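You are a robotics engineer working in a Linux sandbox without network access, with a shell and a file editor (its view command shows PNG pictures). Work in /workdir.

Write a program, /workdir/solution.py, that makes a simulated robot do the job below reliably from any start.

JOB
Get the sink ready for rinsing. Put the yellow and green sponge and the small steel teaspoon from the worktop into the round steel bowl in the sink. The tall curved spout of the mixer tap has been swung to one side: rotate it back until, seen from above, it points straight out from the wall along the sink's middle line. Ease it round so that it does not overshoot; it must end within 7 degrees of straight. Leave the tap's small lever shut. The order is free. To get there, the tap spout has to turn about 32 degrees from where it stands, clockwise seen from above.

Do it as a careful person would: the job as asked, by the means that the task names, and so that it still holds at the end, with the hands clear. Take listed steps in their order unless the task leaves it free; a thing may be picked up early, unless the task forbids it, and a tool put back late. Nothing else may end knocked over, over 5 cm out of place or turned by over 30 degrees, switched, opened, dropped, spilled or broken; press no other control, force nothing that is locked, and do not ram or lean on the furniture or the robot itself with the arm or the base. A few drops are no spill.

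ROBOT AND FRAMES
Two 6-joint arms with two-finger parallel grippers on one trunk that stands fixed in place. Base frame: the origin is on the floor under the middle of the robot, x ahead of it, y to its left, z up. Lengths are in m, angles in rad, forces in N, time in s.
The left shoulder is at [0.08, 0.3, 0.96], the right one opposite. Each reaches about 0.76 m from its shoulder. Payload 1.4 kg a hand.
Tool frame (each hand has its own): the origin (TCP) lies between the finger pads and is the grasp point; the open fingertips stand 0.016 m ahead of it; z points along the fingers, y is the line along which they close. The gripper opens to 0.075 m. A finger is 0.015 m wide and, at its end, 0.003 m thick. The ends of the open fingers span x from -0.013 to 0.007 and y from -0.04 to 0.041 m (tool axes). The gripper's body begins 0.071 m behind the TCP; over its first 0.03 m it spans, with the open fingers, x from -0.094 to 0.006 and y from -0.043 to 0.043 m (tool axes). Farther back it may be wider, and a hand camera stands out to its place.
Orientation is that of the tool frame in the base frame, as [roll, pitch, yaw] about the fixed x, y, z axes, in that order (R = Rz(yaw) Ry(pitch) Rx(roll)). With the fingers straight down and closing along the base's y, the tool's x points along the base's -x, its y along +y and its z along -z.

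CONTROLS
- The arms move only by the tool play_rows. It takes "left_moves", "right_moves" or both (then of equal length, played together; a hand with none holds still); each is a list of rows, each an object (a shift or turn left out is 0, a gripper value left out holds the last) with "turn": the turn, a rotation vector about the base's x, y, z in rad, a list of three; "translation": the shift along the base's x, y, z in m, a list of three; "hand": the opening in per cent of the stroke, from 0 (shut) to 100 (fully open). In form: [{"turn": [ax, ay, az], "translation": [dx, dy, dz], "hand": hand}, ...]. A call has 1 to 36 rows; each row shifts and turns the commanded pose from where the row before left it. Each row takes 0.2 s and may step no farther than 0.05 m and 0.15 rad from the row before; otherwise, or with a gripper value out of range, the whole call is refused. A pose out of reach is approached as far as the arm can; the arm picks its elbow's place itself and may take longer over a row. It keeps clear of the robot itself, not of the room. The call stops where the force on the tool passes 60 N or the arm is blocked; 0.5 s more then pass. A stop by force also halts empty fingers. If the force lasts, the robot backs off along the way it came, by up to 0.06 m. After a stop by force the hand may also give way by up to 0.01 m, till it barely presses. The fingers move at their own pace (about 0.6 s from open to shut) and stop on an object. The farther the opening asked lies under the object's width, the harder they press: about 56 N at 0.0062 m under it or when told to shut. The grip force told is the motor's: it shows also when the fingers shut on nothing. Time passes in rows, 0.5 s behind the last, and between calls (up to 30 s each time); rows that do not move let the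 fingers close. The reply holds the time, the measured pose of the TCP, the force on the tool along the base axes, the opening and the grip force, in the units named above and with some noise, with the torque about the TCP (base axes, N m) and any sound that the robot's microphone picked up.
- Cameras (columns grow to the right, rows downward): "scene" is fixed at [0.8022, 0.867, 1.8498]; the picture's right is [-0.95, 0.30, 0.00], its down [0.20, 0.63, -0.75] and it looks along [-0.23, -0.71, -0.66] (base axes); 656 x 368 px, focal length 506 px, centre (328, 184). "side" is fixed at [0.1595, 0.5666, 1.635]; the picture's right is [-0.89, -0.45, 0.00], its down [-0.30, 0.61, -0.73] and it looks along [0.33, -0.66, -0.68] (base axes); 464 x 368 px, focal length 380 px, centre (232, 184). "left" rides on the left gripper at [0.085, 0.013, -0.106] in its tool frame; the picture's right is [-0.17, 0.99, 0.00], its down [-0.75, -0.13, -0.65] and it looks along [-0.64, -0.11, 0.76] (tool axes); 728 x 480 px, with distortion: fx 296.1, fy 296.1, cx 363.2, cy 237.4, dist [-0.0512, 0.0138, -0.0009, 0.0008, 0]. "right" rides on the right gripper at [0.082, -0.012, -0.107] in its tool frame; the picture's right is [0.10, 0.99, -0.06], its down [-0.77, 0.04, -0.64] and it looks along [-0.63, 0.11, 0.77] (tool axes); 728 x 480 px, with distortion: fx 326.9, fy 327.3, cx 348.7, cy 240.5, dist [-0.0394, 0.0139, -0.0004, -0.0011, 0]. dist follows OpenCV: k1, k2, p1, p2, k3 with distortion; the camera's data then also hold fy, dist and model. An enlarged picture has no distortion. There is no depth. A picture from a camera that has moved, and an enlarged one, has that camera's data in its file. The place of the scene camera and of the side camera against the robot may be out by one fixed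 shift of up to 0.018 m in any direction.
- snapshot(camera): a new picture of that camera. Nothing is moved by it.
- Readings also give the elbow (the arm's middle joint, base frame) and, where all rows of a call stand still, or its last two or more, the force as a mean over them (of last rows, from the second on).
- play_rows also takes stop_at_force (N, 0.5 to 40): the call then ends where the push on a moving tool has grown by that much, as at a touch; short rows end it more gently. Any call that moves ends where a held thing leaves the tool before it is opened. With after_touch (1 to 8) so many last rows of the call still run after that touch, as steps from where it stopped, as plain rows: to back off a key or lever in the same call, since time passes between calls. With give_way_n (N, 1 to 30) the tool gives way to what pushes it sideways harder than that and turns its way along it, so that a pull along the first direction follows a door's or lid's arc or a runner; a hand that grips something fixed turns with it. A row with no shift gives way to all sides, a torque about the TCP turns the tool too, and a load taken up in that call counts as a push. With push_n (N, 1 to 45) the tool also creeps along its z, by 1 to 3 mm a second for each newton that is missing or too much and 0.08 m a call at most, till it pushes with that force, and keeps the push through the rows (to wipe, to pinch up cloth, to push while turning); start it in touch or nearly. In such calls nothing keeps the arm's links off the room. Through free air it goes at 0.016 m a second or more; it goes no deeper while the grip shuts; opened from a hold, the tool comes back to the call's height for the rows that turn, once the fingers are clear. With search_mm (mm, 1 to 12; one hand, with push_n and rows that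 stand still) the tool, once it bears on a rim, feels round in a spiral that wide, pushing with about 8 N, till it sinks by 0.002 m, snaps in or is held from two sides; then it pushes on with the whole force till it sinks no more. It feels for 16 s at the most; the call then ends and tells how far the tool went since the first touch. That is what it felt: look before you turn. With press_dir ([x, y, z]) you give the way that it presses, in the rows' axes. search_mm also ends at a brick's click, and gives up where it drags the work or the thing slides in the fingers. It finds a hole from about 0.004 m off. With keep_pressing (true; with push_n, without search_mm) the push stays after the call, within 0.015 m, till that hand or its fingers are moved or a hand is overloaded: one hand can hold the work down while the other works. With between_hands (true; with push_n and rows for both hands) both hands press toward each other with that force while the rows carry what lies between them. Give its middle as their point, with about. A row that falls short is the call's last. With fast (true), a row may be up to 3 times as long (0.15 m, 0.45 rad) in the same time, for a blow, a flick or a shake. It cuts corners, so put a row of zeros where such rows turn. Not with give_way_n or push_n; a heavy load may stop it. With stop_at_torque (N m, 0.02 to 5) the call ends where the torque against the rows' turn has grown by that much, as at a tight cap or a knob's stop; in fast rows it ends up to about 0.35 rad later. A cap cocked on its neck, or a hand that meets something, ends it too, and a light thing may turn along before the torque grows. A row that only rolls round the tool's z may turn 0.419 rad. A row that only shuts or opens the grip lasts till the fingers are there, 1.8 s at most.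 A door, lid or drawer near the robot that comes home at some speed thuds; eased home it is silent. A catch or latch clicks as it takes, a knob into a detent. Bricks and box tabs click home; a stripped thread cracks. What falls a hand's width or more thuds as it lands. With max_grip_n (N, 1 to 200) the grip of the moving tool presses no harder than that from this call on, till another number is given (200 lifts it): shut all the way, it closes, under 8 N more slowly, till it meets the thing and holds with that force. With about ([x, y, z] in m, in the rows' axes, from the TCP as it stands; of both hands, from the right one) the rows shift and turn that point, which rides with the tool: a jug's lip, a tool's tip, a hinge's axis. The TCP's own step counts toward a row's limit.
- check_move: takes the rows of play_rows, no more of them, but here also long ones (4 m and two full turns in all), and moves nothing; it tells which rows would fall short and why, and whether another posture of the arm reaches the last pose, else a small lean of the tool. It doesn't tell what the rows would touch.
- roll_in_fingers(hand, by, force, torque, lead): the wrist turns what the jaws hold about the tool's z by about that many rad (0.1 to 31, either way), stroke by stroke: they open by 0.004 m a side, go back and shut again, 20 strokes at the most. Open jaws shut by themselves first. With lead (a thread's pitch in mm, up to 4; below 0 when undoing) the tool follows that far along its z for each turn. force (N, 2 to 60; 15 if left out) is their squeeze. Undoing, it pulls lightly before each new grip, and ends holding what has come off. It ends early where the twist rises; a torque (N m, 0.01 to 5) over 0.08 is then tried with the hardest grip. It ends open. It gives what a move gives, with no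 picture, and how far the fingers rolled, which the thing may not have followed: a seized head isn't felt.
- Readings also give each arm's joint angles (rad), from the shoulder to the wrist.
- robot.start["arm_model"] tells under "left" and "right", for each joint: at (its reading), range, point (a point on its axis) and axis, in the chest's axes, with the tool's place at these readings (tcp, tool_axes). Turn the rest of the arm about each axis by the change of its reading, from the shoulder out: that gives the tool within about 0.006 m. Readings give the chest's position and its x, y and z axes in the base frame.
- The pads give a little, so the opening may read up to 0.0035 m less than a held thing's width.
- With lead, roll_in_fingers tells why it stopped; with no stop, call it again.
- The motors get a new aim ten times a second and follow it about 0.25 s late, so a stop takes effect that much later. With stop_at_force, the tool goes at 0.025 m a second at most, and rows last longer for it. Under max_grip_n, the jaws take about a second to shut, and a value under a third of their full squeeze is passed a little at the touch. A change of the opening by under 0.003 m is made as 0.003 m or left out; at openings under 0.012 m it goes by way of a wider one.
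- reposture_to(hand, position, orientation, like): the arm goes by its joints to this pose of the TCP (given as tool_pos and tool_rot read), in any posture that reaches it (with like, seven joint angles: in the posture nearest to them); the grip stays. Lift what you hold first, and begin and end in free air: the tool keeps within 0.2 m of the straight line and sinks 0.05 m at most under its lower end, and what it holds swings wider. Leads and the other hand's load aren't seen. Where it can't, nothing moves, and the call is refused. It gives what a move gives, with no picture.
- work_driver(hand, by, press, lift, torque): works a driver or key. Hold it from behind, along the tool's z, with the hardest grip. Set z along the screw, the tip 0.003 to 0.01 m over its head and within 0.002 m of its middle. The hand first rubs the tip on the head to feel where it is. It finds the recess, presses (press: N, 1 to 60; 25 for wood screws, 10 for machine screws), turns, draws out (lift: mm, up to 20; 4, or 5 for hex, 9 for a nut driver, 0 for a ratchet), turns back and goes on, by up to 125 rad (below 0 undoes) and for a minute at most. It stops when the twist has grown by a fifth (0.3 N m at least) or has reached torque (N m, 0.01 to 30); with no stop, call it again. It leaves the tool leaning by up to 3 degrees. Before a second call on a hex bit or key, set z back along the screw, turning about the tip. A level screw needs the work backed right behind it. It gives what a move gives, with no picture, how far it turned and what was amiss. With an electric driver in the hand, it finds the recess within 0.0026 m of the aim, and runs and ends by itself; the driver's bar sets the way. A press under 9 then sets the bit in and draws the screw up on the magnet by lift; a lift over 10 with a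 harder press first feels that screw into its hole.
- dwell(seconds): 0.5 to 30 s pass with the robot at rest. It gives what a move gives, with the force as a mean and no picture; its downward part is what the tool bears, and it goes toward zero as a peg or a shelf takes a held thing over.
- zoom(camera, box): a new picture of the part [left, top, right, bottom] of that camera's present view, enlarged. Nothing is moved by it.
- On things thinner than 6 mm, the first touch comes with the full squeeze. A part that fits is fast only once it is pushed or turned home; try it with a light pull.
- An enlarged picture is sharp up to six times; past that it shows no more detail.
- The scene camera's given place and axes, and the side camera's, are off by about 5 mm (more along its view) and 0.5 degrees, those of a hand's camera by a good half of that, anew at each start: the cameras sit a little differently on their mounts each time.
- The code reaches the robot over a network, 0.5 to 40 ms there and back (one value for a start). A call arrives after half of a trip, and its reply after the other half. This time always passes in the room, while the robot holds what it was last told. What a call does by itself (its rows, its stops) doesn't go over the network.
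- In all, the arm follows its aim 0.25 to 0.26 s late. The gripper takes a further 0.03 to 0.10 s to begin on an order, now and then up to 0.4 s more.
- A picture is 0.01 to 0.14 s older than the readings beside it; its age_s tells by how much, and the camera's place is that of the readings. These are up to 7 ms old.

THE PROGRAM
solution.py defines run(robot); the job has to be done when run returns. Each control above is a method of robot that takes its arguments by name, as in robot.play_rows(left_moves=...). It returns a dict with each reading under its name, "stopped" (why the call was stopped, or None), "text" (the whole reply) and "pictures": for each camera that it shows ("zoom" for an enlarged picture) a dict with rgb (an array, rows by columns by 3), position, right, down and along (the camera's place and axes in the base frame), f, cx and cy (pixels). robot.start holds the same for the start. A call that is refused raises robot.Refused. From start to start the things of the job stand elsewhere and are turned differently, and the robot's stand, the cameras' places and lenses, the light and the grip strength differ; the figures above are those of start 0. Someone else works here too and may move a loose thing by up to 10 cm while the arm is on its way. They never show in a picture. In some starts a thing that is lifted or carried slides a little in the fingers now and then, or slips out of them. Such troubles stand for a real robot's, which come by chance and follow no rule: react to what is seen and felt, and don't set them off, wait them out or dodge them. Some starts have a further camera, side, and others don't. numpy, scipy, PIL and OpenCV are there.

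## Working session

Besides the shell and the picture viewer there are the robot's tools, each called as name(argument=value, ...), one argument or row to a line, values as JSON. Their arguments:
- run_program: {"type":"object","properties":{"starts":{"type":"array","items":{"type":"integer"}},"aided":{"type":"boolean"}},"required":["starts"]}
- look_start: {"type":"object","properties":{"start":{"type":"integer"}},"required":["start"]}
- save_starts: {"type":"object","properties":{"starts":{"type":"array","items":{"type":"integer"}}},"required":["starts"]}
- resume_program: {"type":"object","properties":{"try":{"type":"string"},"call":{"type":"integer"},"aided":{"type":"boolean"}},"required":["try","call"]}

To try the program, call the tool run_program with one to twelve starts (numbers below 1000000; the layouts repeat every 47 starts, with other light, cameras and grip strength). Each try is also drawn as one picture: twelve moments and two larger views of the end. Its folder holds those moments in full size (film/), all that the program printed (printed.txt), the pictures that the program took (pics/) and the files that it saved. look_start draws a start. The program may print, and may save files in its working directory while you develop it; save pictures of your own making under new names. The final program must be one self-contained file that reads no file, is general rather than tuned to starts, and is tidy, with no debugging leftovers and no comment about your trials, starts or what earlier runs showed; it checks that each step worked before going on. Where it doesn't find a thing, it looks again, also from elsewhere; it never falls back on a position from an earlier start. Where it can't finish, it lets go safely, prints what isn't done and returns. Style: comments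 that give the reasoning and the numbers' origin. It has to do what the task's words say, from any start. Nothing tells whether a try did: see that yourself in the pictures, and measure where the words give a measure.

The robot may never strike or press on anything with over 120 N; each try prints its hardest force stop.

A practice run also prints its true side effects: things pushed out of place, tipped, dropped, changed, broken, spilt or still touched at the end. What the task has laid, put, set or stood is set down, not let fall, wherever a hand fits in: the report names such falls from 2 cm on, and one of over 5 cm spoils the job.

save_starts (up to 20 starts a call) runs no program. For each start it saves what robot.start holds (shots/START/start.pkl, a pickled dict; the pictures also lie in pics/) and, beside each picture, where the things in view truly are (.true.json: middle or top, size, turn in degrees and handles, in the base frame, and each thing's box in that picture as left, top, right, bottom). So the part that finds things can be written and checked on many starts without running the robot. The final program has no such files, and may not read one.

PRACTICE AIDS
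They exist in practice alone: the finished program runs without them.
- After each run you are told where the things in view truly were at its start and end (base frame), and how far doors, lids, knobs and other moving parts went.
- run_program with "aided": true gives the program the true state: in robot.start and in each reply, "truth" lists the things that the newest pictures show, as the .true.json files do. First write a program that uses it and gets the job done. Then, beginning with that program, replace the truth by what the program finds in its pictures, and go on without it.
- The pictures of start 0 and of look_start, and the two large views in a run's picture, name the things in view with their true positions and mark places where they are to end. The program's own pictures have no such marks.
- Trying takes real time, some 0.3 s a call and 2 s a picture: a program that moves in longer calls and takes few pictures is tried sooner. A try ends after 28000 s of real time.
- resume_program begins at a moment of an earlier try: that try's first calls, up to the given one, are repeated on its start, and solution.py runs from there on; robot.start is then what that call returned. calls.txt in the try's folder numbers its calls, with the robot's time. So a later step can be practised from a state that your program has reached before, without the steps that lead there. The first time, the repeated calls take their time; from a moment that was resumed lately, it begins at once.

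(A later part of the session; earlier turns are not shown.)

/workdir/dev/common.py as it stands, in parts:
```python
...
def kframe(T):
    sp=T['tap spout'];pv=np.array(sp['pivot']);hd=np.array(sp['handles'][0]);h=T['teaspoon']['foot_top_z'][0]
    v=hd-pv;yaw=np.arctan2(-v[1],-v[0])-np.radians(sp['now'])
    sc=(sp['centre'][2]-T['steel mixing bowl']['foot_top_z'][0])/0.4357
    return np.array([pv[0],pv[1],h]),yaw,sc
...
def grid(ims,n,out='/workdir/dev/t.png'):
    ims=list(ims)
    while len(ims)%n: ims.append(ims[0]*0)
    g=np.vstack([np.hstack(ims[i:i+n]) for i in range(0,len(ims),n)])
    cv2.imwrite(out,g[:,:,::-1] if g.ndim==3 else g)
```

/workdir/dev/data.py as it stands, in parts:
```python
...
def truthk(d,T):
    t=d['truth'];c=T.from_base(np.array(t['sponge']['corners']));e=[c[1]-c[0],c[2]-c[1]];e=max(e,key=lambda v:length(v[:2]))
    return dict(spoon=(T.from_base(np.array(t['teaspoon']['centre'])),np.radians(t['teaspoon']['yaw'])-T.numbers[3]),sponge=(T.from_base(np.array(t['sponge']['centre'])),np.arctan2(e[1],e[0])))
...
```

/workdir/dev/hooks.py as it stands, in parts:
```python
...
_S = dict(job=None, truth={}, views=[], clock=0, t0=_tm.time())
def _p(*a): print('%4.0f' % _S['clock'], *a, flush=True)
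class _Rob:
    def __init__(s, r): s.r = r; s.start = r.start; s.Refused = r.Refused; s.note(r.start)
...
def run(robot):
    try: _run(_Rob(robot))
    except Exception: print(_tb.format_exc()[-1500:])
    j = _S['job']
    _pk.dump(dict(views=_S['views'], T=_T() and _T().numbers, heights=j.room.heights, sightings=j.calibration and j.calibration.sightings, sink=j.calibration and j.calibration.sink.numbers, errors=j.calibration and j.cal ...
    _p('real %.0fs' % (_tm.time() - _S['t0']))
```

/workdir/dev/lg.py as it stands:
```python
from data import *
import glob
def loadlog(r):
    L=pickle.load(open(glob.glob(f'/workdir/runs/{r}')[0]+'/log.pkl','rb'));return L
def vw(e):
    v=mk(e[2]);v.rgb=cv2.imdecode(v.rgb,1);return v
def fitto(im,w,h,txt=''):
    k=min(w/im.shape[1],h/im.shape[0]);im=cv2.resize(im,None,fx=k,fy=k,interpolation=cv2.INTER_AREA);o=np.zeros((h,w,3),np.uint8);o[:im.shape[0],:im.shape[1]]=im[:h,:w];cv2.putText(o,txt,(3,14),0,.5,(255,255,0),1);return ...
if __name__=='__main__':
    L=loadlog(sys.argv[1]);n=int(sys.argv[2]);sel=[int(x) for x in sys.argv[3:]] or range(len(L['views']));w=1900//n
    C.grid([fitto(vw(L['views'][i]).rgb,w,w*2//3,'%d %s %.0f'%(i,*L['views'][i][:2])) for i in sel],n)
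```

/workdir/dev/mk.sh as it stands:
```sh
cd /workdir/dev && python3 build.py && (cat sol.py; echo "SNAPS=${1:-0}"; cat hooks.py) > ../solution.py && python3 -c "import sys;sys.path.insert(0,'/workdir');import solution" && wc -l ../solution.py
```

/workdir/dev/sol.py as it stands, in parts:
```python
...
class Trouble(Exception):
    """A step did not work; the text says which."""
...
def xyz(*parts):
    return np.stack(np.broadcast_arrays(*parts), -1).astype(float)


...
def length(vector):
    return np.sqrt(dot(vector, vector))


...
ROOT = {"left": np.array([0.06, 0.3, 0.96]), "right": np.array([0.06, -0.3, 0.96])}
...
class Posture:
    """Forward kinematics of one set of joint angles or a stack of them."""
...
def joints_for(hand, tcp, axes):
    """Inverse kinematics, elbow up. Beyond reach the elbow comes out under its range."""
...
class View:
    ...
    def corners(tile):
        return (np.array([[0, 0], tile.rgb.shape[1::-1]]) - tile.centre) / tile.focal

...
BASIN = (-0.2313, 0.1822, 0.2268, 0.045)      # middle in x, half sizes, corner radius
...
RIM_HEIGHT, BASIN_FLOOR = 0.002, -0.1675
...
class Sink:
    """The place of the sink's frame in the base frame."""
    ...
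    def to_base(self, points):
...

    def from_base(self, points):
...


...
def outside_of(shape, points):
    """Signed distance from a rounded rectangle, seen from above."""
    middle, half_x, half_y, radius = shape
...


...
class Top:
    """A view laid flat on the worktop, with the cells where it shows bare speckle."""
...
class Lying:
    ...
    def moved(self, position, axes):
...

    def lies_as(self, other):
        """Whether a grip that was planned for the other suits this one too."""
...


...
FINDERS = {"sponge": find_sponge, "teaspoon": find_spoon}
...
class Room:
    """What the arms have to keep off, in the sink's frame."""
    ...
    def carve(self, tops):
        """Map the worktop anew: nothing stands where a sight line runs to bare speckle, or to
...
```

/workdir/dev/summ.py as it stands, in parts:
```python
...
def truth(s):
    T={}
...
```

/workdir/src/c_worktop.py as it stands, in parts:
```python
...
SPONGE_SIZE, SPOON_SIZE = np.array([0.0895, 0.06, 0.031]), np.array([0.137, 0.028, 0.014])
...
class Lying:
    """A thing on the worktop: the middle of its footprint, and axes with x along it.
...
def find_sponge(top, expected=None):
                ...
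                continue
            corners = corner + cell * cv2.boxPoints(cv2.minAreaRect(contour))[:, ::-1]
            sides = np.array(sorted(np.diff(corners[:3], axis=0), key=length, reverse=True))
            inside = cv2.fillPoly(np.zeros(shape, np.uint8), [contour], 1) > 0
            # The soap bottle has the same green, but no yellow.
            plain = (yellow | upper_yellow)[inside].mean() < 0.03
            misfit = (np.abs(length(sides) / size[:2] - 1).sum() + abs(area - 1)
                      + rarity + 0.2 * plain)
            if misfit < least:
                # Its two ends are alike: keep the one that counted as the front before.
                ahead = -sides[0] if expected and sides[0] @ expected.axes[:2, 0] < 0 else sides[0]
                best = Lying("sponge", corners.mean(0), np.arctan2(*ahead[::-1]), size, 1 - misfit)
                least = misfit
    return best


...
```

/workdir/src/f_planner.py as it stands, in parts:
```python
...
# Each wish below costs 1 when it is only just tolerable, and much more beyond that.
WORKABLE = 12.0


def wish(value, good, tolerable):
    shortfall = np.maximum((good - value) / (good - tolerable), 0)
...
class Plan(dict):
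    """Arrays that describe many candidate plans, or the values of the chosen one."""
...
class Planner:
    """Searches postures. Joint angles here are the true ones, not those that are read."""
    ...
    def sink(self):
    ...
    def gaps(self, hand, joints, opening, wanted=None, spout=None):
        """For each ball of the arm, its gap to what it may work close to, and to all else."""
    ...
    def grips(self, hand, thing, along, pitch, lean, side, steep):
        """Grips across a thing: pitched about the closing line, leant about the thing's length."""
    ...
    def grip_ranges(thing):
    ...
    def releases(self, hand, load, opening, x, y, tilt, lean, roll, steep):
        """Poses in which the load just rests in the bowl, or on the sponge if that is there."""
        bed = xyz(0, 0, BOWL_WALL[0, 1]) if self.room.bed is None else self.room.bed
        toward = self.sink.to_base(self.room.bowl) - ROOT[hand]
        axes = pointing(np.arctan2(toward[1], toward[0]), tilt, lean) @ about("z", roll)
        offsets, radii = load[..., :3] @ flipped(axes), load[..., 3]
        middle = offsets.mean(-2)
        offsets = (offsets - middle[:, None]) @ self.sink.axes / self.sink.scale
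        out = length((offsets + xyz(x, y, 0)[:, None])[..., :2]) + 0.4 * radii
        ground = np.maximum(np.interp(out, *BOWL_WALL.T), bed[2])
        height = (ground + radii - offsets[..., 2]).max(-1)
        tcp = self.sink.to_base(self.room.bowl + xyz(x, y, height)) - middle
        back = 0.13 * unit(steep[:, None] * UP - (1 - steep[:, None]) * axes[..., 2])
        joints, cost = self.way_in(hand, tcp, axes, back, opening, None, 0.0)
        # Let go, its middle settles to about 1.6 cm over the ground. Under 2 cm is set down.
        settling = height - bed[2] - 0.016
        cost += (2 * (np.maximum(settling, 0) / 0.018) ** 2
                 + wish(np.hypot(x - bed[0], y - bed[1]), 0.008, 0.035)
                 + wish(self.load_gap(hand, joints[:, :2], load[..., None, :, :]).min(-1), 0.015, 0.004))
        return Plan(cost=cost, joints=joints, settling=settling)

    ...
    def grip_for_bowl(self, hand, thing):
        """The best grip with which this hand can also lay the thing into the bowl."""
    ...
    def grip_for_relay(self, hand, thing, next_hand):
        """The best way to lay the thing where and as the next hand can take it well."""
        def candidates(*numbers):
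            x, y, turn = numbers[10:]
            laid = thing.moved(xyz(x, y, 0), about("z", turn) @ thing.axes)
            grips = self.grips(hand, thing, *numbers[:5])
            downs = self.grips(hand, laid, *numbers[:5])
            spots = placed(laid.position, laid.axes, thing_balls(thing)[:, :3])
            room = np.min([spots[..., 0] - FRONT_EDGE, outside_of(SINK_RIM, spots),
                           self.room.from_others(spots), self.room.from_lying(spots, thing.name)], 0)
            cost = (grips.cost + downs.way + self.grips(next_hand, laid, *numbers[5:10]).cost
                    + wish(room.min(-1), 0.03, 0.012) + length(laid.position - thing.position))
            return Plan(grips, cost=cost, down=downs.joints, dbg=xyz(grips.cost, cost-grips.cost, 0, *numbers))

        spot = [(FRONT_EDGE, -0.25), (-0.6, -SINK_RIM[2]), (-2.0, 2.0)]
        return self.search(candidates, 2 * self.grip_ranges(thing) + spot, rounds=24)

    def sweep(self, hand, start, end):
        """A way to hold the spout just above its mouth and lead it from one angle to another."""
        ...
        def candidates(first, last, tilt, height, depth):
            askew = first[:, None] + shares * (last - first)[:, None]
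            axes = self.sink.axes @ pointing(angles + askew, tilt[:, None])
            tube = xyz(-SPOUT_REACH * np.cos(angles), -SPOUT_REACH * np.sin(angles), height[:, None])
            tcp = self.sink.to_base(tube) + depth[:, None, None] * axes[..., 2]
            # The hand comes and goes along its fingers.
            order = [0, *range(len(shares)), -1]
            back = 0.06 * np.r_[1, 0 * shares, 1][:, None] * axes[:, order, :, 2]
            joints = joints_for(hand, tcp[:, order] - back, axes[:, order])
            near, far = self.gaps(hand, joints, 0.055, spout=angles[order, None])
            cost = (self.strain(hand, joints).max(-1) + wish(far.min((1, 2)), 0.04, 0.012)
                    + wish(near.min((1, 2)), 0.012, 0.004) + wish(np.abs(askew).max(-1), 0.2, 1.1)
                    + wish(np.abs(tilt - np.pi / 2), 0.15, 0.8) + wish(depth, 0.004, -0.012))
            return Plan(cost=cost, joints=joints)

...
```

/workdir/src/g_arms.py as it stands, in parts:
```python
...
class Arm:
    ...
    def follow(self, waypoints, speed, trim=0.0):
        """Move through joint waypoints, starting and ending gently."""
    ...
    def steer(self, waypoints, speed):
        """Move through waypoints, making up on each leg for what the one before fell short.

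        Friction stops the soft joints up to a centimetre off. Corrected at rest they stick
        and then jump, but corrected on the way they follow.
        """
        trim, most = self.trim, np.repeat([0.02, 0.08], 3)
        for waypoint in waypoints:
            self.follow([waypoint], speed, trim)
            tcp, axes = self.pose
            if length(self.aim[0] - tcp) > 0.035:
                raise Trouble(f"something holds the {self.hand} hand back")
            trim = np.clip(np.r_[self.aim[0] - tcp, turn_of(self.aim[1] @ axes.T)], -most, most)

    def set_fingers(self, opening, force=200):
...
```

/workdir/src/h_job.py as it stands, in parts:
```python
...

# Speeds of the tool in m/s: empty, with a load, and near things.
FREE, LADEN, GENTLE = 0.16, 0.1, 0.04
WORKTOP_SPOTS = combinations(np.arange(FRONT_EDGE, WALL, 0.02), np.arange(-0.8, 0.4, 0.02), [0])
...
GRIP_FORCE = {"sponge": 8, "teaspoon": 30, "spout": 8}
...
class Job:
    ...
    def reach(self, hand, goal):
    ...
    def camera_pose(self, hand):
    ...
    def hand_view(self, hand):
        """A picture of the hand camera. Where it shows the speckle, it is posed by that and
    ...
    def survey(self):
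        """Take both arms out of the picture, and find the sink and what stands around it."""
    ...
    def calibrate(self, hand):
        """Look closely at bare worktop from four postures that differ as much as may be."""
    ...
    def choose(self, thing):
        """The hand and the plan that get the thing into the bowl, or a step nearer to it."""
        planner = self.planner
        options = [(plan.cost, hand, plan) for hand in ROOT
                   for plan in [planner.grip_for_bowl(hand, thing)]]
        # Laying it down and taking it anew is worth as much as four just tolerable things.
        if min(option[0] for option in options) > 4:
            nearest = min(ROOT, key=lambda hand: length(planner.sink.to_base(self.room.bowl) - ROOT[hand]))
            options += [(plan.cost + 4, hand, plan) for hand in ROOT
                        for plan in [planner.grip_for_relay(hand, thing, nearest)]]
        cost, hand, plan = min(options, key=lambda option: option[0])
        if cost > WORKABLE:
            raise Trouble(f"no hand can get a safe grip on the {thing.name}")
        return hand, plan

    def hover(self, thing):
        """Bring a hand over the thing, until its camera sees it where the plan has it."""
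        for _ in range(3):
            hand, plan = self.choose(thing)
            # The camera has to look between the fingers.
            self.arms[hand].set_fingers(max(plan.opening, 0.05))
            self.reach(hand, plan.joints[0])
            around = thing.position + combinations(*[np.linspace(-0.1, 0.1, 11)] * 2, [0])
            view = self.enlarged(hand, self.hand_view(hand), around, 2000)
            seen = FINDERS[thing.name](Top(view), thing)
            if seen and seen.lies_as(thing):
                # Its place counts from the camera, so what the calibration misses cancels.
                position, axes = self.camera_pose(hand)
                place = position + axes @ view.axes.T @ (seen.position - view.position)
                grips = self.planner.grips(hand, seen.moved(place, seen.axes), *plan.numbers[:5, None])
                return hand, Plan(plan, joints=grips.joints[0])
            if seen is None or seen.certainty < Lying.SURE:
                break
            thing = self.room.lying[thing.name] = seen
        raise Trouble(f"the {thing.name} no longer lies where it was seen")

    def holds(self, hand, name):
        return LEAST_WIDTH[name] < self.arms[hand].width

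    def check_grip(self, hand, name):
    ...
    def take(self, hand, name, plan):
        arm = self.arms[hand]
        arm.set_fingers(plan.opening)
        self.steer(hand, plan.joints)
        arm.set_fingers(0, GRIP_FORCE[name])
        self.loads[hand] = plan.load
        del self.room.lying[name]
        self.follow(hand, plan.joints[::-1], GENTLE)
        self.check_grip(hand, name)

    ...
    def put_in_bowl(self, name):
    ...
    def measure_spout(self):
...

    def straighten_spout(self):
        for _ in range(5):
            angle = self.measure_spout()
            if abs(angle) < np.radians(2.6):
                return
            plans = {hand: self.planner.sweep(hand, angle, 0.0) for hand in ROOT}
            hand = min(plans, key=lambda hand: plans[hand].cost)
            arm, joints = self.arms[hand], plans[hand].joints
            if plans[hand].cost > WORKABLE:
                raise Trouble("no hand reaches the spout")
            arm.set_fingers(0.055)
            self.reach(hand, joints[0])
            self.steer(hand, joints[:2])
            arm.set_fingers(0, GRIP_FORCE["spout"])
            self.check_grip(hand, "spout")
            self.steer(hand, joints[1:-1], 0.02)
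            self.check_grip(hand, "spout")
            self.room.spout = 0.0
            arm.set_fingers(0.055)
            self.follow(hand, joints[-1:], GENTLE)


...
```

```bash
cd /workdir; grep -n "choose\|TROUBLE\|!!\|release" runs/010_start7/printed.txt | cut -c1-150; sed -n '/choose sponge/,/fingers right 0 30/p' runs/010_start0/printed.txt | cut -c1-130; cat dev/fake.py dev/t_plan2.py dev/par.sh
```

```text
29:  99 choose sponge right relay 0.0 along -3 pitch 53 lean -0
61: 180 choose sponge left relay 0.0 along 2 pitch 52 lean -0
93: 254 choose sponge right relay 0.0 along 1 pitch 56 lean 1
125: 338 choose sponge right relay 0.0 along -1 pitch 55 lean 1
157: 421 choose sponge left relay 0.0 along 1 pitch 38 lean 0
189: 499 choose sponge right relay 0.0 along -1 pitch 50 lean 0
221: 582 choose sponge right relay 0.0 along -4 pitch 57 lean 1
247: 660 TROUBLE the sponge is not seen in the bowl
  97 choose sponge left direct 2.0 along 23 pitch 43 lean 5
 114    fingers left 75 200 miss [-0.6 -0.9  1.4] 0.4 F [1.  0.5 2.1] w 75.0 0.0
 122 speckle [ 2.8  2.7 -0.4] [ 0.6  0.1 -0. ] sd 0.2
 122   cal left 5 2.6 [-8.2  5.8  0.7  6.7 -1.2] [ 0.9  0.8 -0.3  3.7  0.1 -1.1]
 122 find sponge (array([-400.5, -402.4]), 130) err [ 1.4 -2.2] []
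 125    fingers left 75 200 miss [-3.8  3.6  3. ] 0.3 F [-3.1  5.8 -1.7] w 75.0 0.1
 127    steer left [0. 0. 0.] miss [-1.   1.3  4.4] 0.4 F [-2.5  5.2 -0.8] w 75.0
 129    steer left [ 1.  -1.3 -4.4] miss [-0.7 -1.3  0.7] 0.2 F [-3.2  5.6 -1.3] w 75.0
 131    steer left [ 1.6 -0.1 -5. ] miss [-0.2  1.2 -1.4] 0.1 F [-4.4  7.2 -1.2] w 75.0
 133    steer left [ 1.8 -1.3 -3.6] miss [ 0.7 -2.6  1.7] 0.3 F [-4.8  7.5  0.1] w 75.0
 135    steer left [ 1.1  1.3 -5.3] miss [ 0.2 -0.  -0. ] 0.1 F [-4.9  7.1 -1.1] w 75.0
 137    steer left [ 0.9  1.4 -5.3] miss [-0.6 -0.7  0.4] 0.0 F [-4.5  7.  -1.9] w 75.0
 140    fingers left 0 8 miss [-0.3 -1.2  0.7] 0.0 F [-0.1  0.1  1. ] w 49.0 5.1
 145    follow left 0.04 miss [ 1.3 -0.  -9.4] 0.9 F [ 3.7 -5.9  2.4] w 45.8
 145 release 1.4 fall 13 [-14.4  12.9] [21.4 -5.5 28.4]
 145    detour left 1.5 vs 1.0
 156    follow left 0.1 miss [-0.1 -3.3  5.5] 0.7 F [-3.2  0.9  0.2] w 45.8
 156 bowl [-215.2  -37.2]
 158    steer left [0. 0. 0.] miss [-2.5 -1.   3. ] 0.4 F [-3.8  1.3  0.3] w 45.8
 160    steer left [ 2.5  1.  -3. ] miss [1.6 0.6 4.1] 0.6 F [-2.4  1.8  1.2] w 45.8
 162    steer left [ 0.9  0.4 -7.1] miss [ 0.2  2.1 -2.3] 0.5 F [-5.5  1.9 -0.5] w 45.8
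 164    steer left [ 0.7 -1.8 -4.7] miss [-2.3  1.3 -1.7] 0.6 F [-6.7  1.9  1.1] w 45.8
 166    steer left [ 3.  -3.  -3.1] miss [1.2 0.2 0.4] 0.3 F [-5.8  2.9  0.4] w 45.8
 168    steer left [ 1.8 -3.2 -3.4] miss [ 0.8 -0.9  1.8] 0.5 F [-4.2  2.5  1.4] w 45.8
 170    fingers left 75 200 miss [ 1.7 -0.9  0.8] 0.5 F [-6.9  2.8  1.4] w 74.8 0.1
 172    follow left 0.1 miss [ 1.2 -1.2 -8.7] 0.7 F [ 4.1 -1.2 -0.2] w 74.8
 178 bowl [-215.2  -39.5]
 178 bed [-10.6   4.1  31. ] [4943, 1016]
 178 find sponge (array([-201.1,   87.9]), 143) err [ 24.6 115.4] []
 182 speckle [-2.6  1.3 -0.3] [-0.2 -0.6 -0. ] sd 0.3
 182   cal right 6 2.9 [-8.7  5.9  2.2  7.  -1.7] [-0.2 -0.1 -0.2  1.6  2.1 -2.8]
 182 find sponge (array([-201.1,   87.9]), 143) err [ 24.6 115.4] []
 182 find sponge None  []
 182 find teaspoon (array([-360.1, -554.2]), -7) err [ 1.6 -2.5] [0.91, 0.89, 0.26]
 182 find teaspoon (array([-358.3, -554.8]), -7) err [ 3.4 -3.1] [1.16, 1.16, 1.14]
 182 choose teaspoon right direct 0.3 along -17 pitch 24 lean -5
 199    fingers right 50 200 miss [-0.  -0.1 -0.3] 0.1 F [-0.1  0.4 -1.3] w 50.0 0.0
 203 speckle [-0.4 -0.8  0.7] [-0.   0.2 -0.1] sd 0.2
 203   cal right 7 1.1 [-8.6  5.9  2.1  6.9 -1.5] [-0.2 -0.2 -0.2  1.6  2.1 -2.8]
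 203 find teaspoon (array([-356.8, -555.8]), -8) err [ 4.9 -4.1] [0.84, 0.83, 0.81]
 210    fingers right 26 200 miss [-3.4  0.5 -0.6] 0.3 F [-3.1  0.  -1.2] w 26.0 0.1
 212    steer right [0. 0. 0.] miss [-0.8  0.5  5.9] 0.7 F [-0.2  0.2  1.8] w 26.0
 214    steer right [ 0.8 -0.5 -5.9] miss [ 1.5  0.3 -0.1] 0.2 F [ 0.5 -0.2  1.9] w 26.0
 216    steer right [-0.7 -0.8 -5.8] miss [ 0.1  0.6 -0.1] 0.3 F [ 0.2 -0.7  1.5] w 26.0
 217    steer right [-0.8 -1.4 -5.7] miss [ 0.5  0.7 -0.4] 0.5 F [-0.8  0.6  1.6] w 26.0
 219    steer right [-1.3 -2.1 -5.3] miss [-0.6 -0.5 -1.7] 0.5 F [-1.9  0.4  1.2] w 26.0
 221    steer right [-0.7 -1.6 -3.5] miss [ 0.2 -0.7  4.1] 0.3 F [-0.8  1.2  3. ] w 26.0
 223    fingers right 0 30 miss [ 0.8 -0.   3.1] 0.5 F [0.7 0.9 2.1] w 0.0 10.1
from data import *
from summ import truth
class Cal:
    def __init__(s,k): s.sink=k;s.errors={h:np.zeros(12) for h in ROOT}
def setup(s):
    t=truth(s);K=C.kframe(t);T=Sink(*K[0],K[1],K[2]);tr=truthk(dict(truth=t),T)
    room=Room();c=room.cells
    room.heights=np.where((length(c-[-.147,-.655,0])<.09)|(length(c-[-.03,-.33,0])<.035)|(length((c-[-.15,-.4,0])*[1.8,1,1])<.05),room.TALL,0.)
    class Top0:
        def shows_bare(s,p): return np.zeros(p.shape[:-1],bool)
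    room.carve(Top0());b=T.from_base(np.array(t['steel mixing bowl']['centre']));room.bowl=xyz(*b[:2],BASIN_FLOOR);room.spout=np.radians(32)
    things=[Lying('sponge',tr['sponge'][0][:2],tr['sponge'][1],SPONGE_SIZE),Lying('teaspoon',tr['spoon'][0][:2],tr['spoon'][1],[.137,.028,.014])]
    return Planner(room,Cal(T)),things
from fake import *
np.set_printoptions(precision=2)
L=[(s,0) for s in (1,5,8,13,16,21,23,25,27,29)]+[(s,1) for s in (2,3,4,5,6,7,13,15,19,22,24,28)]
for s,i in L[int(sys.argv[1])::2]:
    P,things=setup(s);th=things[i];nx=min(ROOT,key=lambda h:length(P.sink.to_base(P.room.bowl)-ROOT[h]))
    t=time.time();pl={h:P.grip_for_relay(h,th,nx) for h in ROOT};h=min(pl,key=lambda h:pl[h].cost);d=pl[h].dbg
    print(s,'%s %s>%s %.1f+%.1f al %.0f p %.0f l %.0f'%(th.name[:4],h[0],nx[0],d[0],d[1],d[3]*1e3,*np.degrees(d[4:6])),'dist',np.array([length((P.sink.to_base(th.position)-ROOT[h])[:2]) for h in ROOT]),'%.1fs'%(time.time()-t),flush=True)
export OMP_NUM_THREADS=1 OPENBLAS_NUM_THREADS=1; python3 $1 0 > a0.txt 2>&1 & (sleep 2; python3 $1 1 > a1.txt 2>&1); wait; if grep -q Traceback a0.txt; then tail -n 8 a0.txt; else cat a0.txt a1.txt | sort -n -s -k1,1; fi
```

```bash
cd /workdir/dev && python3 - <<'E'
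from lg import *
L=loadlog('010_start0');sel=[i for i,e in enumerate(L['views']) if e[0] in('grip','scene+')]
C.grid([fitto(vw(L['views'][i]).rgb,470,313,'%d %s %.0f'%(i,*L['views'][i][:2])) for i in sel],4)
E
```

```text
(no output)
```

View /workdir/dev/t.png

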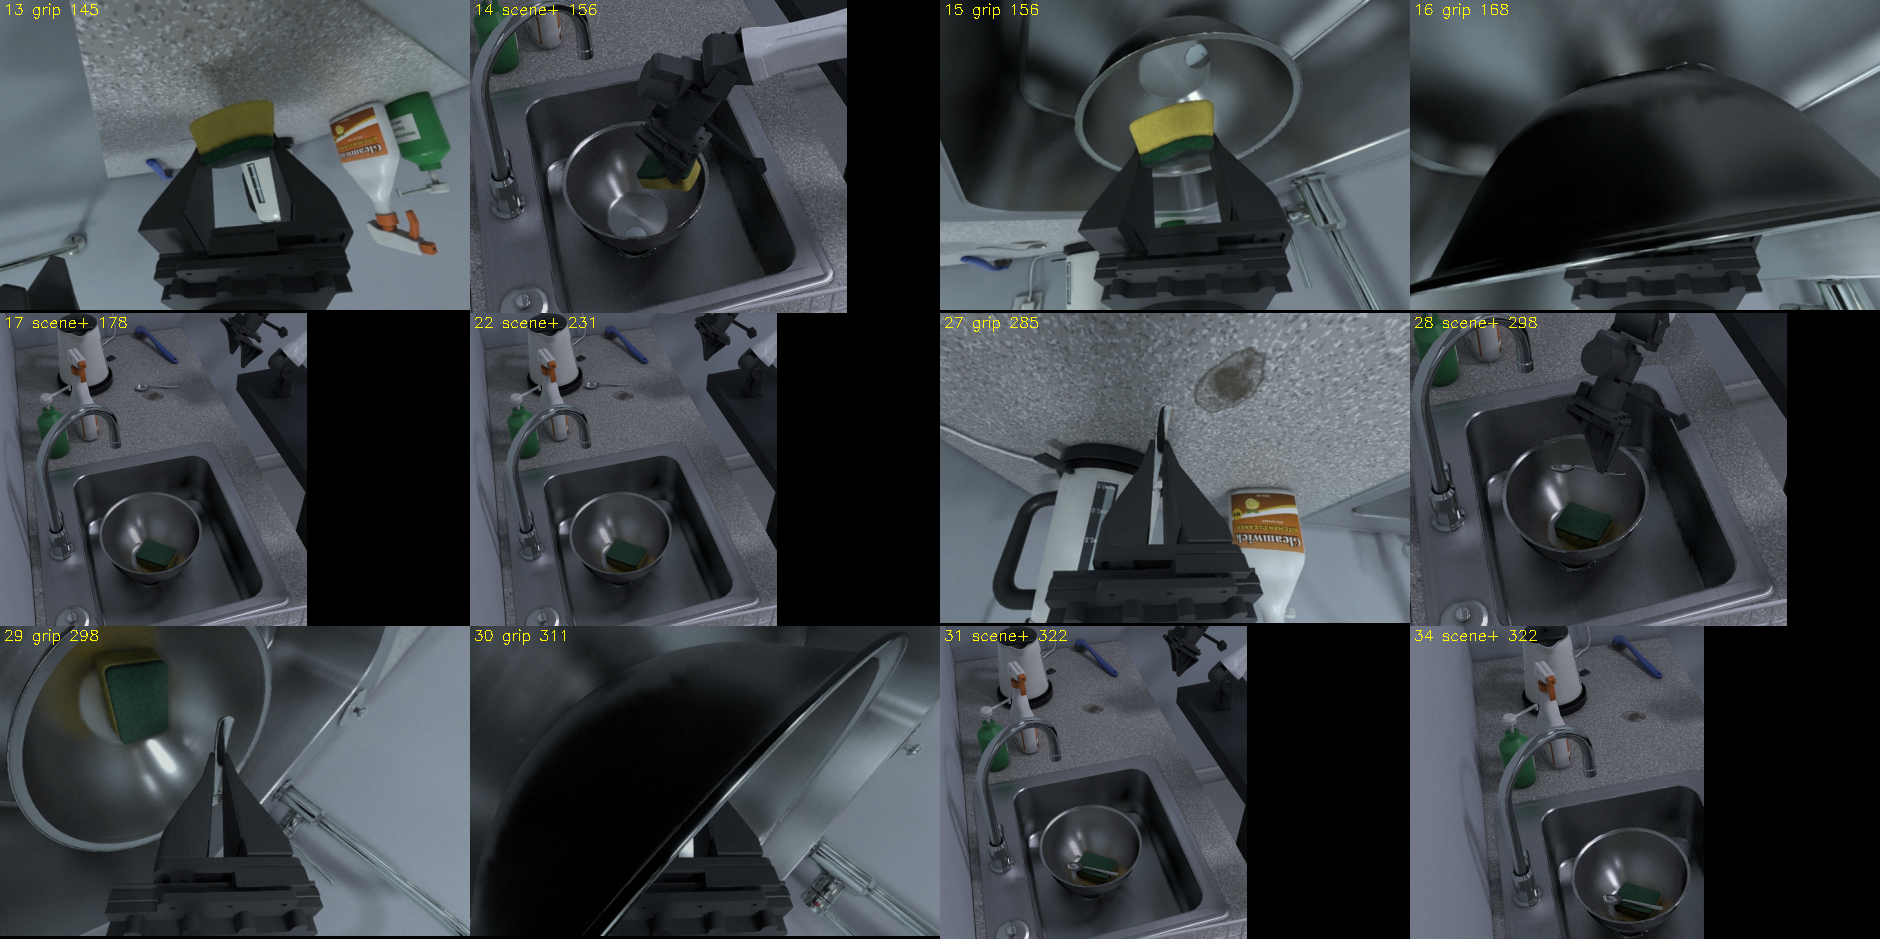

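```bash
cd /workdir && python3 - <<'E'
p='src/c_worktop.py';s=open(p).read()
s=s.replace("            if misfit < least:\n","            if misfit < least and outside_of(BASIN, corners.mean(0)) > 0:\n")
open(p,'w').write(s)
p='src/f_planner.py';s=open(p).read()
s=s.replace("axes[:, order, :, 2]","axes[:, order][..., 2]")
s=s.replace("wish(np.hypot(x - bed[0], y - bed[1]), 0.008, 0.035)","wish(np.hypot(x - bed[0], y - bed[1]), 0.008, 0.045)")
s=s.replace("x, y, turn = numbers[10:]","x, y, turn = numbers[10:13]")
s=s.replace('''            cost = (grips.cost + downs.way + self.grips(next_hand, laid, *numbers[5:10]).cost
                    + wish(room.min(-1), 0.03, 0.012) + length(laid.position - thing.position))
            return Plan(grips, cost=cost, down=downs.joints, dbg=xyz(grips.cost, cost-grips.cost, 0, *numbers))
''','''            second = self.grips(next_hand, laid, *numbers[5:10])
            releases = self.releases(next_hand, second.load, second.opening[0], *numbers[13:])
            cost = (grips.cost + downs.way + second.cost + releases.cost
                    + wish(room.min(-1), 0.03, 0.012) + length(laid.position - thing.position))
            return Plan(grips, cost=cost, down=downs.joints, dbg=xyz(grips.cost, releases.cost, releases.settling, *numbers))
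''')
s=s.replace("2 * self.grip_ranges(thing) + spot, rounds=24)","2 * self.grip_ranges(thing) + spot + self.RELEASE_RANGES, rounds=40)")
open(p,'w').write(s)
E
cd dev && cat > fake.py <<'E'
from data import *
from summ import truth
class Cal:
    def __init__(s,k): s.sink=k;s.errors={h:np.zeros(12) for h in ROOT}
def setheights(room,H):
    import sol
    g=ndimage.grey_opening;ndimage.grey_opening=lambda *a:H
    room.carve([]);ndimage.grey_opening=g
def setup(s):
    t=truth(s);K=C.kframe(t);T=Sink(*K[0],K[1],K[2]);tr=truthk(dict(truth=t),T)
    room=Room();c=room.cells
    setheights(room,np.where((length(c-[-.147,-.655,0])<.09)|(length(c-[-.03,-.33,0])<.035)|(length((c-[-.15,-.4,0])*[1.8,1,1])<.05),room.TALL,0.))
    b=T.from_base(np.array(t['steel mixing bowl']['centre']));room.bowl=xyz(*b[:2],BASIN_FLOOR);room.spout=np.radians(32)
    things=[Lying('sponge',tr['sponge'][0][:2],tr['sponge'][1],SPONGE_SIZE,1),Lying('teaspoon',tr['spoon'][0][:2],tr['spoon'][1],[.137,.028,.014],1)]
    return Planner(room,Cal(T)),things
E
cat > t_plan.py <<'E'
from fake import *
for s in list(range(30))[int(sys.argv[1])::2]:
    P,things=setup(s);o=[];nx=min(ROOT,key=lambda h:length(P.sink.to_base(P.room.bowl)-ROOT[h]));P.room.lying={t.name:t for t in things}
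    for th in things:
        pl={h:P.grip_for_bowl(h,th) for h in ROOT};h=min(pl,key=lambda h:pl[h].cost);b=pl[h];d=b.dbg
        x='%s %.1f+%.1f f%.0f'%(h[0],d[0],d[1],d[2]*1e3)
        if b.cost>4:
            pl={h:P.grip_for_relay(h,th,nx) for h in ROOT};h=min(pl,key=lambda h:pl[h].cost);d=pl[h].dbg;x+=' R%s %.1f (%.1f,%.1f)'%(h[0],pl[h].cost,d[0],d[1])
            if pl[h].cost+4<b.cost: b=pl[h]
        o.append(x);del P.room.lying[th.name];P.room.bed=xyz(*b.numbers[-6:-4]*.7,.031)
    pl={h:P.sweep(h,P.room.spout,0.) for h in ROOT};h=min(pl,key=lambda h:pl[h].cost)
    print(s,'%.2f'%length((P.sink.to_base(P.room.bowl)-ROOT[nx])[:2]),*o,'%s %.1f %s'%(h[0],pl[h].cost,np.degrees(pl[h].numbers[:3]).astype(int)),sep=' | ',flush=True)
E
time bash par.sh t_plan.py
```

```text
0 | 0.59 | l 0.5+1.4 f14 | r 0.3+0.4 f3 | l 0.0 [-7  5 98]
1 | 0.57 | l 27.4+0.9 f11 Rr 1.5 (0.0,0.8) | l 0.1+0.1 f3 | l 0.0 [ 2  3 96]
2 | 0.61 | l 0.7+1.1 f11 | r 2.8+16.3 f48 Rr 0.2 (0.0,0.0) | l 0.1 [-25  19 102]
3 | 0.55 | l 1.0+2.0 f16 | r 0.4+38.9 f-4 Rr 0.4 (0.0,0.1) | l 0.1 [-22  -7 102]
4 | 0.62 | l 1.4+1.7 f15 | r 1.7+21.8 f25 Rr 0.2 (0.0,0.0) | l 0.1 [-23 -20 102]
5 | 0.58 | l 13.5+0.7 f10 Rr 1.6 (0.0,0.9) | l 24.5+2.4 f18 Rr 0.2 (0.0,0.0) | l 0.0 [-13  -1  99]
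6 | 0.63 | l 0.5+1.9 f13 | l 4.4+0.2 f4 Rr 0.3 (0.0,0.0) | l 0.0 [-9  1 97]
7 | 0.69 | l 1.0+4.4 f22 Rl 5.5 (0.0,4.4) | l 66.0+0.6 f7 Rr 0.5 (0.0,0.2) | l 0.0 [-15 -11 102]
8 | 0.57 | l 31.0+0.8 f11 Rr 6.4 (0.0,5.9) | l 0.0+0.0 f2 | l 0.0 [-6  3 92]
9 | 0.60 | l 0.5+1.5 f14 | l 0.1+0.0 f1 | l 0.0 [-6  0 98]
10 | 0.58 | l 0.7+1.7 f15 | l 0.6+0.0 f1 | l 0.0 [-8  8 94]
11 | 0.57 | l 1.3+1.7 f12 | l 2.7+0.3 f5 | l 0.0 [-16  -8 101]
12 | 0.61 | l 1.0+1.7 f12 | l 0.1+0.1 f3 | l 0.0 [-10   4  98]
13 | 0.65 | r 1.9+15.8 f45 Rr 3.2 (0.1,2.1) | r 0.7+7.8 f28 Rr 0.4 (0.0,0.1) | l 0.2 [-29  17 105]
14 | 0.62 | l 1.7+1.8 f13 | r 0.3+2.1 f7 | l 0.0 [-14  -4  99]
15 | 0.57 | l 0.5+1.1 f11 | r 0.1+41.0 f5 Rr 0.3 (0.0,0.0) | l 0.0 [-17   6 100]
16 | 0.66 | r 1.0+27.5 f27 Rr 3.3 (0.0,2.3) | r 0.7+5.4 f22 Rr 0.3 (0.0,0.1) | l 1.9 [-47  19 109]
17 | 0.55 | l 0.5+1.1 f11 | l 0.5+0.0 f1 | l 0.0 [-10   7  98]
18 | 0.64 | l 1.0+1.7 f13 | l 0.3+0.2 f4 | l 0.0 [-10   2  96]
19 | 0.55 | l 0.7+1.2 f11 | l 22.2+0.2 f4 Rr 0.2 (0.0,0.0) | l 0.0 [-11  -9  98]
20 | 0.62 | l 1.9+1.7 f12 | r 0.6+2.3 f11 | l 0.4 [-37   5 108]
21 | 0.52 | r 0.6+45.3 f17 Rr 2.0 (0.3,1.0) | l 1.2+0.0 f-2 | l 0.0 [-11   2  98]
22 | 0.61 | l 0.5+1.5 f14 | l 7.2+1.1 f11 Rl 7.7 (7.2,0.0) | l 0.0 [-11  -3  94]
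23 | 0.64 | l 32.6+1.8 f15 Rr 2.7 (0.0,1.6) | l 0.2+0.2 f5 | l 0.1 [-26   1 104]
24 | 0.68 | l 1.3+3.2 f18 Rr 4.5 (0.0,3.0) | r 1.2+5.2 f24 Rr 0.8 (0.2,0.3) | l 0.4 [-36 -11 109]
25 | 0.61 | l 34.9+1.5 f15 Rr 2.3 (0.0,1.4) | l 1.3+0.0 f2 | l 0.6 [-40  -8 109]
26 | 0.66 | l 1.5+1.8 f12 | r 0.0+0.0 f0 | l 0.4 [-37 -12 106]
27 | 0.62 | r 0.0+41.8 f14 Rr 2.1 (0.0,1.3) | l 0.2+0.1 f4 | l 0.0 [-10  -1  92]
28 | 0.58 | l 0.9+1.2 f11 | l 31.1+0.8 f9 Rr 0.4 (0.1,0.1) | l 0.0 [-14  -6 100]
29 | 0.60 | l 8.9+4.2 f24 Rr 1.7 (0.0,1.1) | l 1.8+0.3 f6 | l 0.0 [-14   3  99]
real	6m38.058s
user	11m41.048s
sys	0m8.451s
```

```bash
cd /workdir && python3 - <<'E'
p='src/h_job.py';s=open(p).read()
s=s.replace('''        cost, hand, plan = min(options, key=lambda option: option[0])
        if cost > WORKABLE:''','''        _, hand, plan = min(options, key=lambda option: option[0])
        if plan.cost > WORKABLE:''')
a=s.index('    def hover(');b=s.index('    def holds(')
s=s[:a]+'''    def approach(self, thing):
        """Bring a hand just over the thing. Its camera checks twice on the way in that the
        thing still lies where the plan has it, and corrects the aim."""
        for _ in range(3):
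            hand, plan = self.choose(thing)
            # The camera has to look between the fingers.
            self.arms[hand].set_fingers(max(plan.opening, 0.05))
            self.reach(hand, plan.joints[0])
            for last_look in (False, True):
                view = self.hand_view(hand)
                seen = FINDERS[thing.name](Top(view), thing)
                if seen is None:
                    raise Trouble(f"the {thing.name} no longer lies where it was seen")
                if not seen.lies_as(thing):
                    break
                # Its place counts from the camera, so what the calibration misses cancels.
                position, axes = self.camera_pose(hand)
                place = position + axes @ view.axes.T @ (seen.position - view.position)
                plan["joints"] = self.planner.grips(hand, seen.moved(place, seen.axes),
                                                    *plan.numbers[:5, None]).joints[0]
                if last_look:
                    return hand, plan
                self.steer(hand, plan.joints[:2])
            if seen.certainty < Lying.SURE:
                break
            thing = self.room.lying[thing.name] = seen
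        raise Trouble(f"the {thing.name} does not stay where it was seen")

'''+s[b:]
s=s.replace('''        arm.set_fingers(plan.opening)
        self.steer(hand, plan.joints)
''','''        arm.set_fingers(plan.opening)
        self.steer(hand, plan.joints[1:])
''')
a=s.index('    def straighten_spout(')
s=s[:a]+'''    def swing_spout(self, angle):
        """Hold the spout lightly just above its mouth and lead it slowly round to straight."""
        plans = {hand: self.planner.sweep(hand, angle, 0.0) for hand in ROOT}
        hand = min(plans, key=lambda hand: plans[hand].cost)
        arm, joints = self.arms[hand], plans[hand].joints
        if plans[hand].cost > WORKABLE:
            raise Trouble("no hand reaches the spout")
        arm.set_fingers(SPOUT_OPENING)
        self.reach(hand, joints[0])
        try:
            self.steer(hand, np.linspace(*joints[:2], 3))
            arm.set_fingers(0, GRIP_FORCE["spout"])
            self.check_grip(hand, "spout")
            self.steer(hand, joints[1:-1], EASING)
            self.room.spout = 0.0
        finally:
            # Wherever the hand has got to, it leaves straight back along its fingers.
            arm.set_fingers(SPOUT_OPENING)
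            posture = Posture(hand, arm.course + self.calibration.errors[hand][:6])
            self.follow(hand, joints_for(hand, posture.tcp - [[0.03], [0.06]] * posture.axes[:, 2],
                                         posture.axes), GENTLE)

    def straighten_spout(self):
        angle = self.measure_spout()
        for _ in range(4):
            # The cameras give the angle to about 2 degrees; 7 are allowed.
            if abs(angle) < np.radians(3.1):
                return
            try:
                self.swing_spout(angle)
            except Trouble as trouble:
                print(f"Trying again: {trouble}.")
            angle = self.measure_spout()
        if abs(angle) > np.radians(5):
            raise Trouble(f"the spout stands {np.degrees(angle):.0f} degrees off straight")


def run(robot):
    job = Job(robot)
    try:
        job.survey()
        for hand in ("right", "left"):
            job.calibrate(hand)
    except Trouble as trouble:
        print(f"Nothing is done: {trouble}.")
        return
    steps = {"sponge into the bowl": lambda: job.put_in_bowl("sponge"),
             "teaspoon into the bowl": lambda: job.put_in_bowl("teaspoon"),
             "spout straight": job.straighten_spout}
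    for title, step in steps.items():
        try:
            step()
            print(f"Done: {title}.")
        except Trouble as trouble:
            print(f"Not done: {title}, since {trouble}.")
'''
s=s.replace('''# Speeds of the tool in m/s: empty, with a load, and near things.
FREE, LADEN, GENTLE = 0.16, 0.1, 0.04''','''# Speeds of the tool in m/s: empty, with a load, near things, and with the spout.
FREE, LADEN, GENTLE, EASING = 0.16, 0.1, 0.04, 0.02''')
open(p,'w').write(s)
p='src/f_planner.py';s=open(p).read()
s=s.replace("self.gaps(hand, joints, 0.055, spout","self.gaps(hand, joints, SPOUT_OPENING, spout").replace("WORKABLE = 12.0\n","WORKABLE = 12.0\n# This leaves 2 cm between each finger and the spout.\nSPOUT_OPENING = 0.062\n")
open(p,'w').write(s)
p='src/g_arms.py';s=open(p).read()
s=s.replace('''        trim, most = self.trim, np.repeat([0.02, 0.08], 3)
        for waypoint in waypoints:
            self.follow([waypoint], speed, trim)
''','''        trim, most = self.trim, np.repeat([0.02, 0.08], 3)
        for waypoint in waypoints:
            self.follow([waypoint], speed, trim)
''')
open(p,'w').write(s)
p='dev/hooks.py';s=open(p).read()
s=s.replace("def _p(*a): print('%4.0f' % _S['clock'], *a, flush=True)","def _p(*a):\n    with open('trace.txt', 'a') as f: print('%4.0f' % _S['clock'], *a, file=f)")
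s=s.replace("except Exception: print(_tb.format_exc()[-1500:])","except Exception: print(_tb.format_exc()[-600:]); _p(_tb.format_exc())")
open(p,'w').write(s)
E
bash dev/mk.sh 1
```

```text
1820 ../solution.py
```

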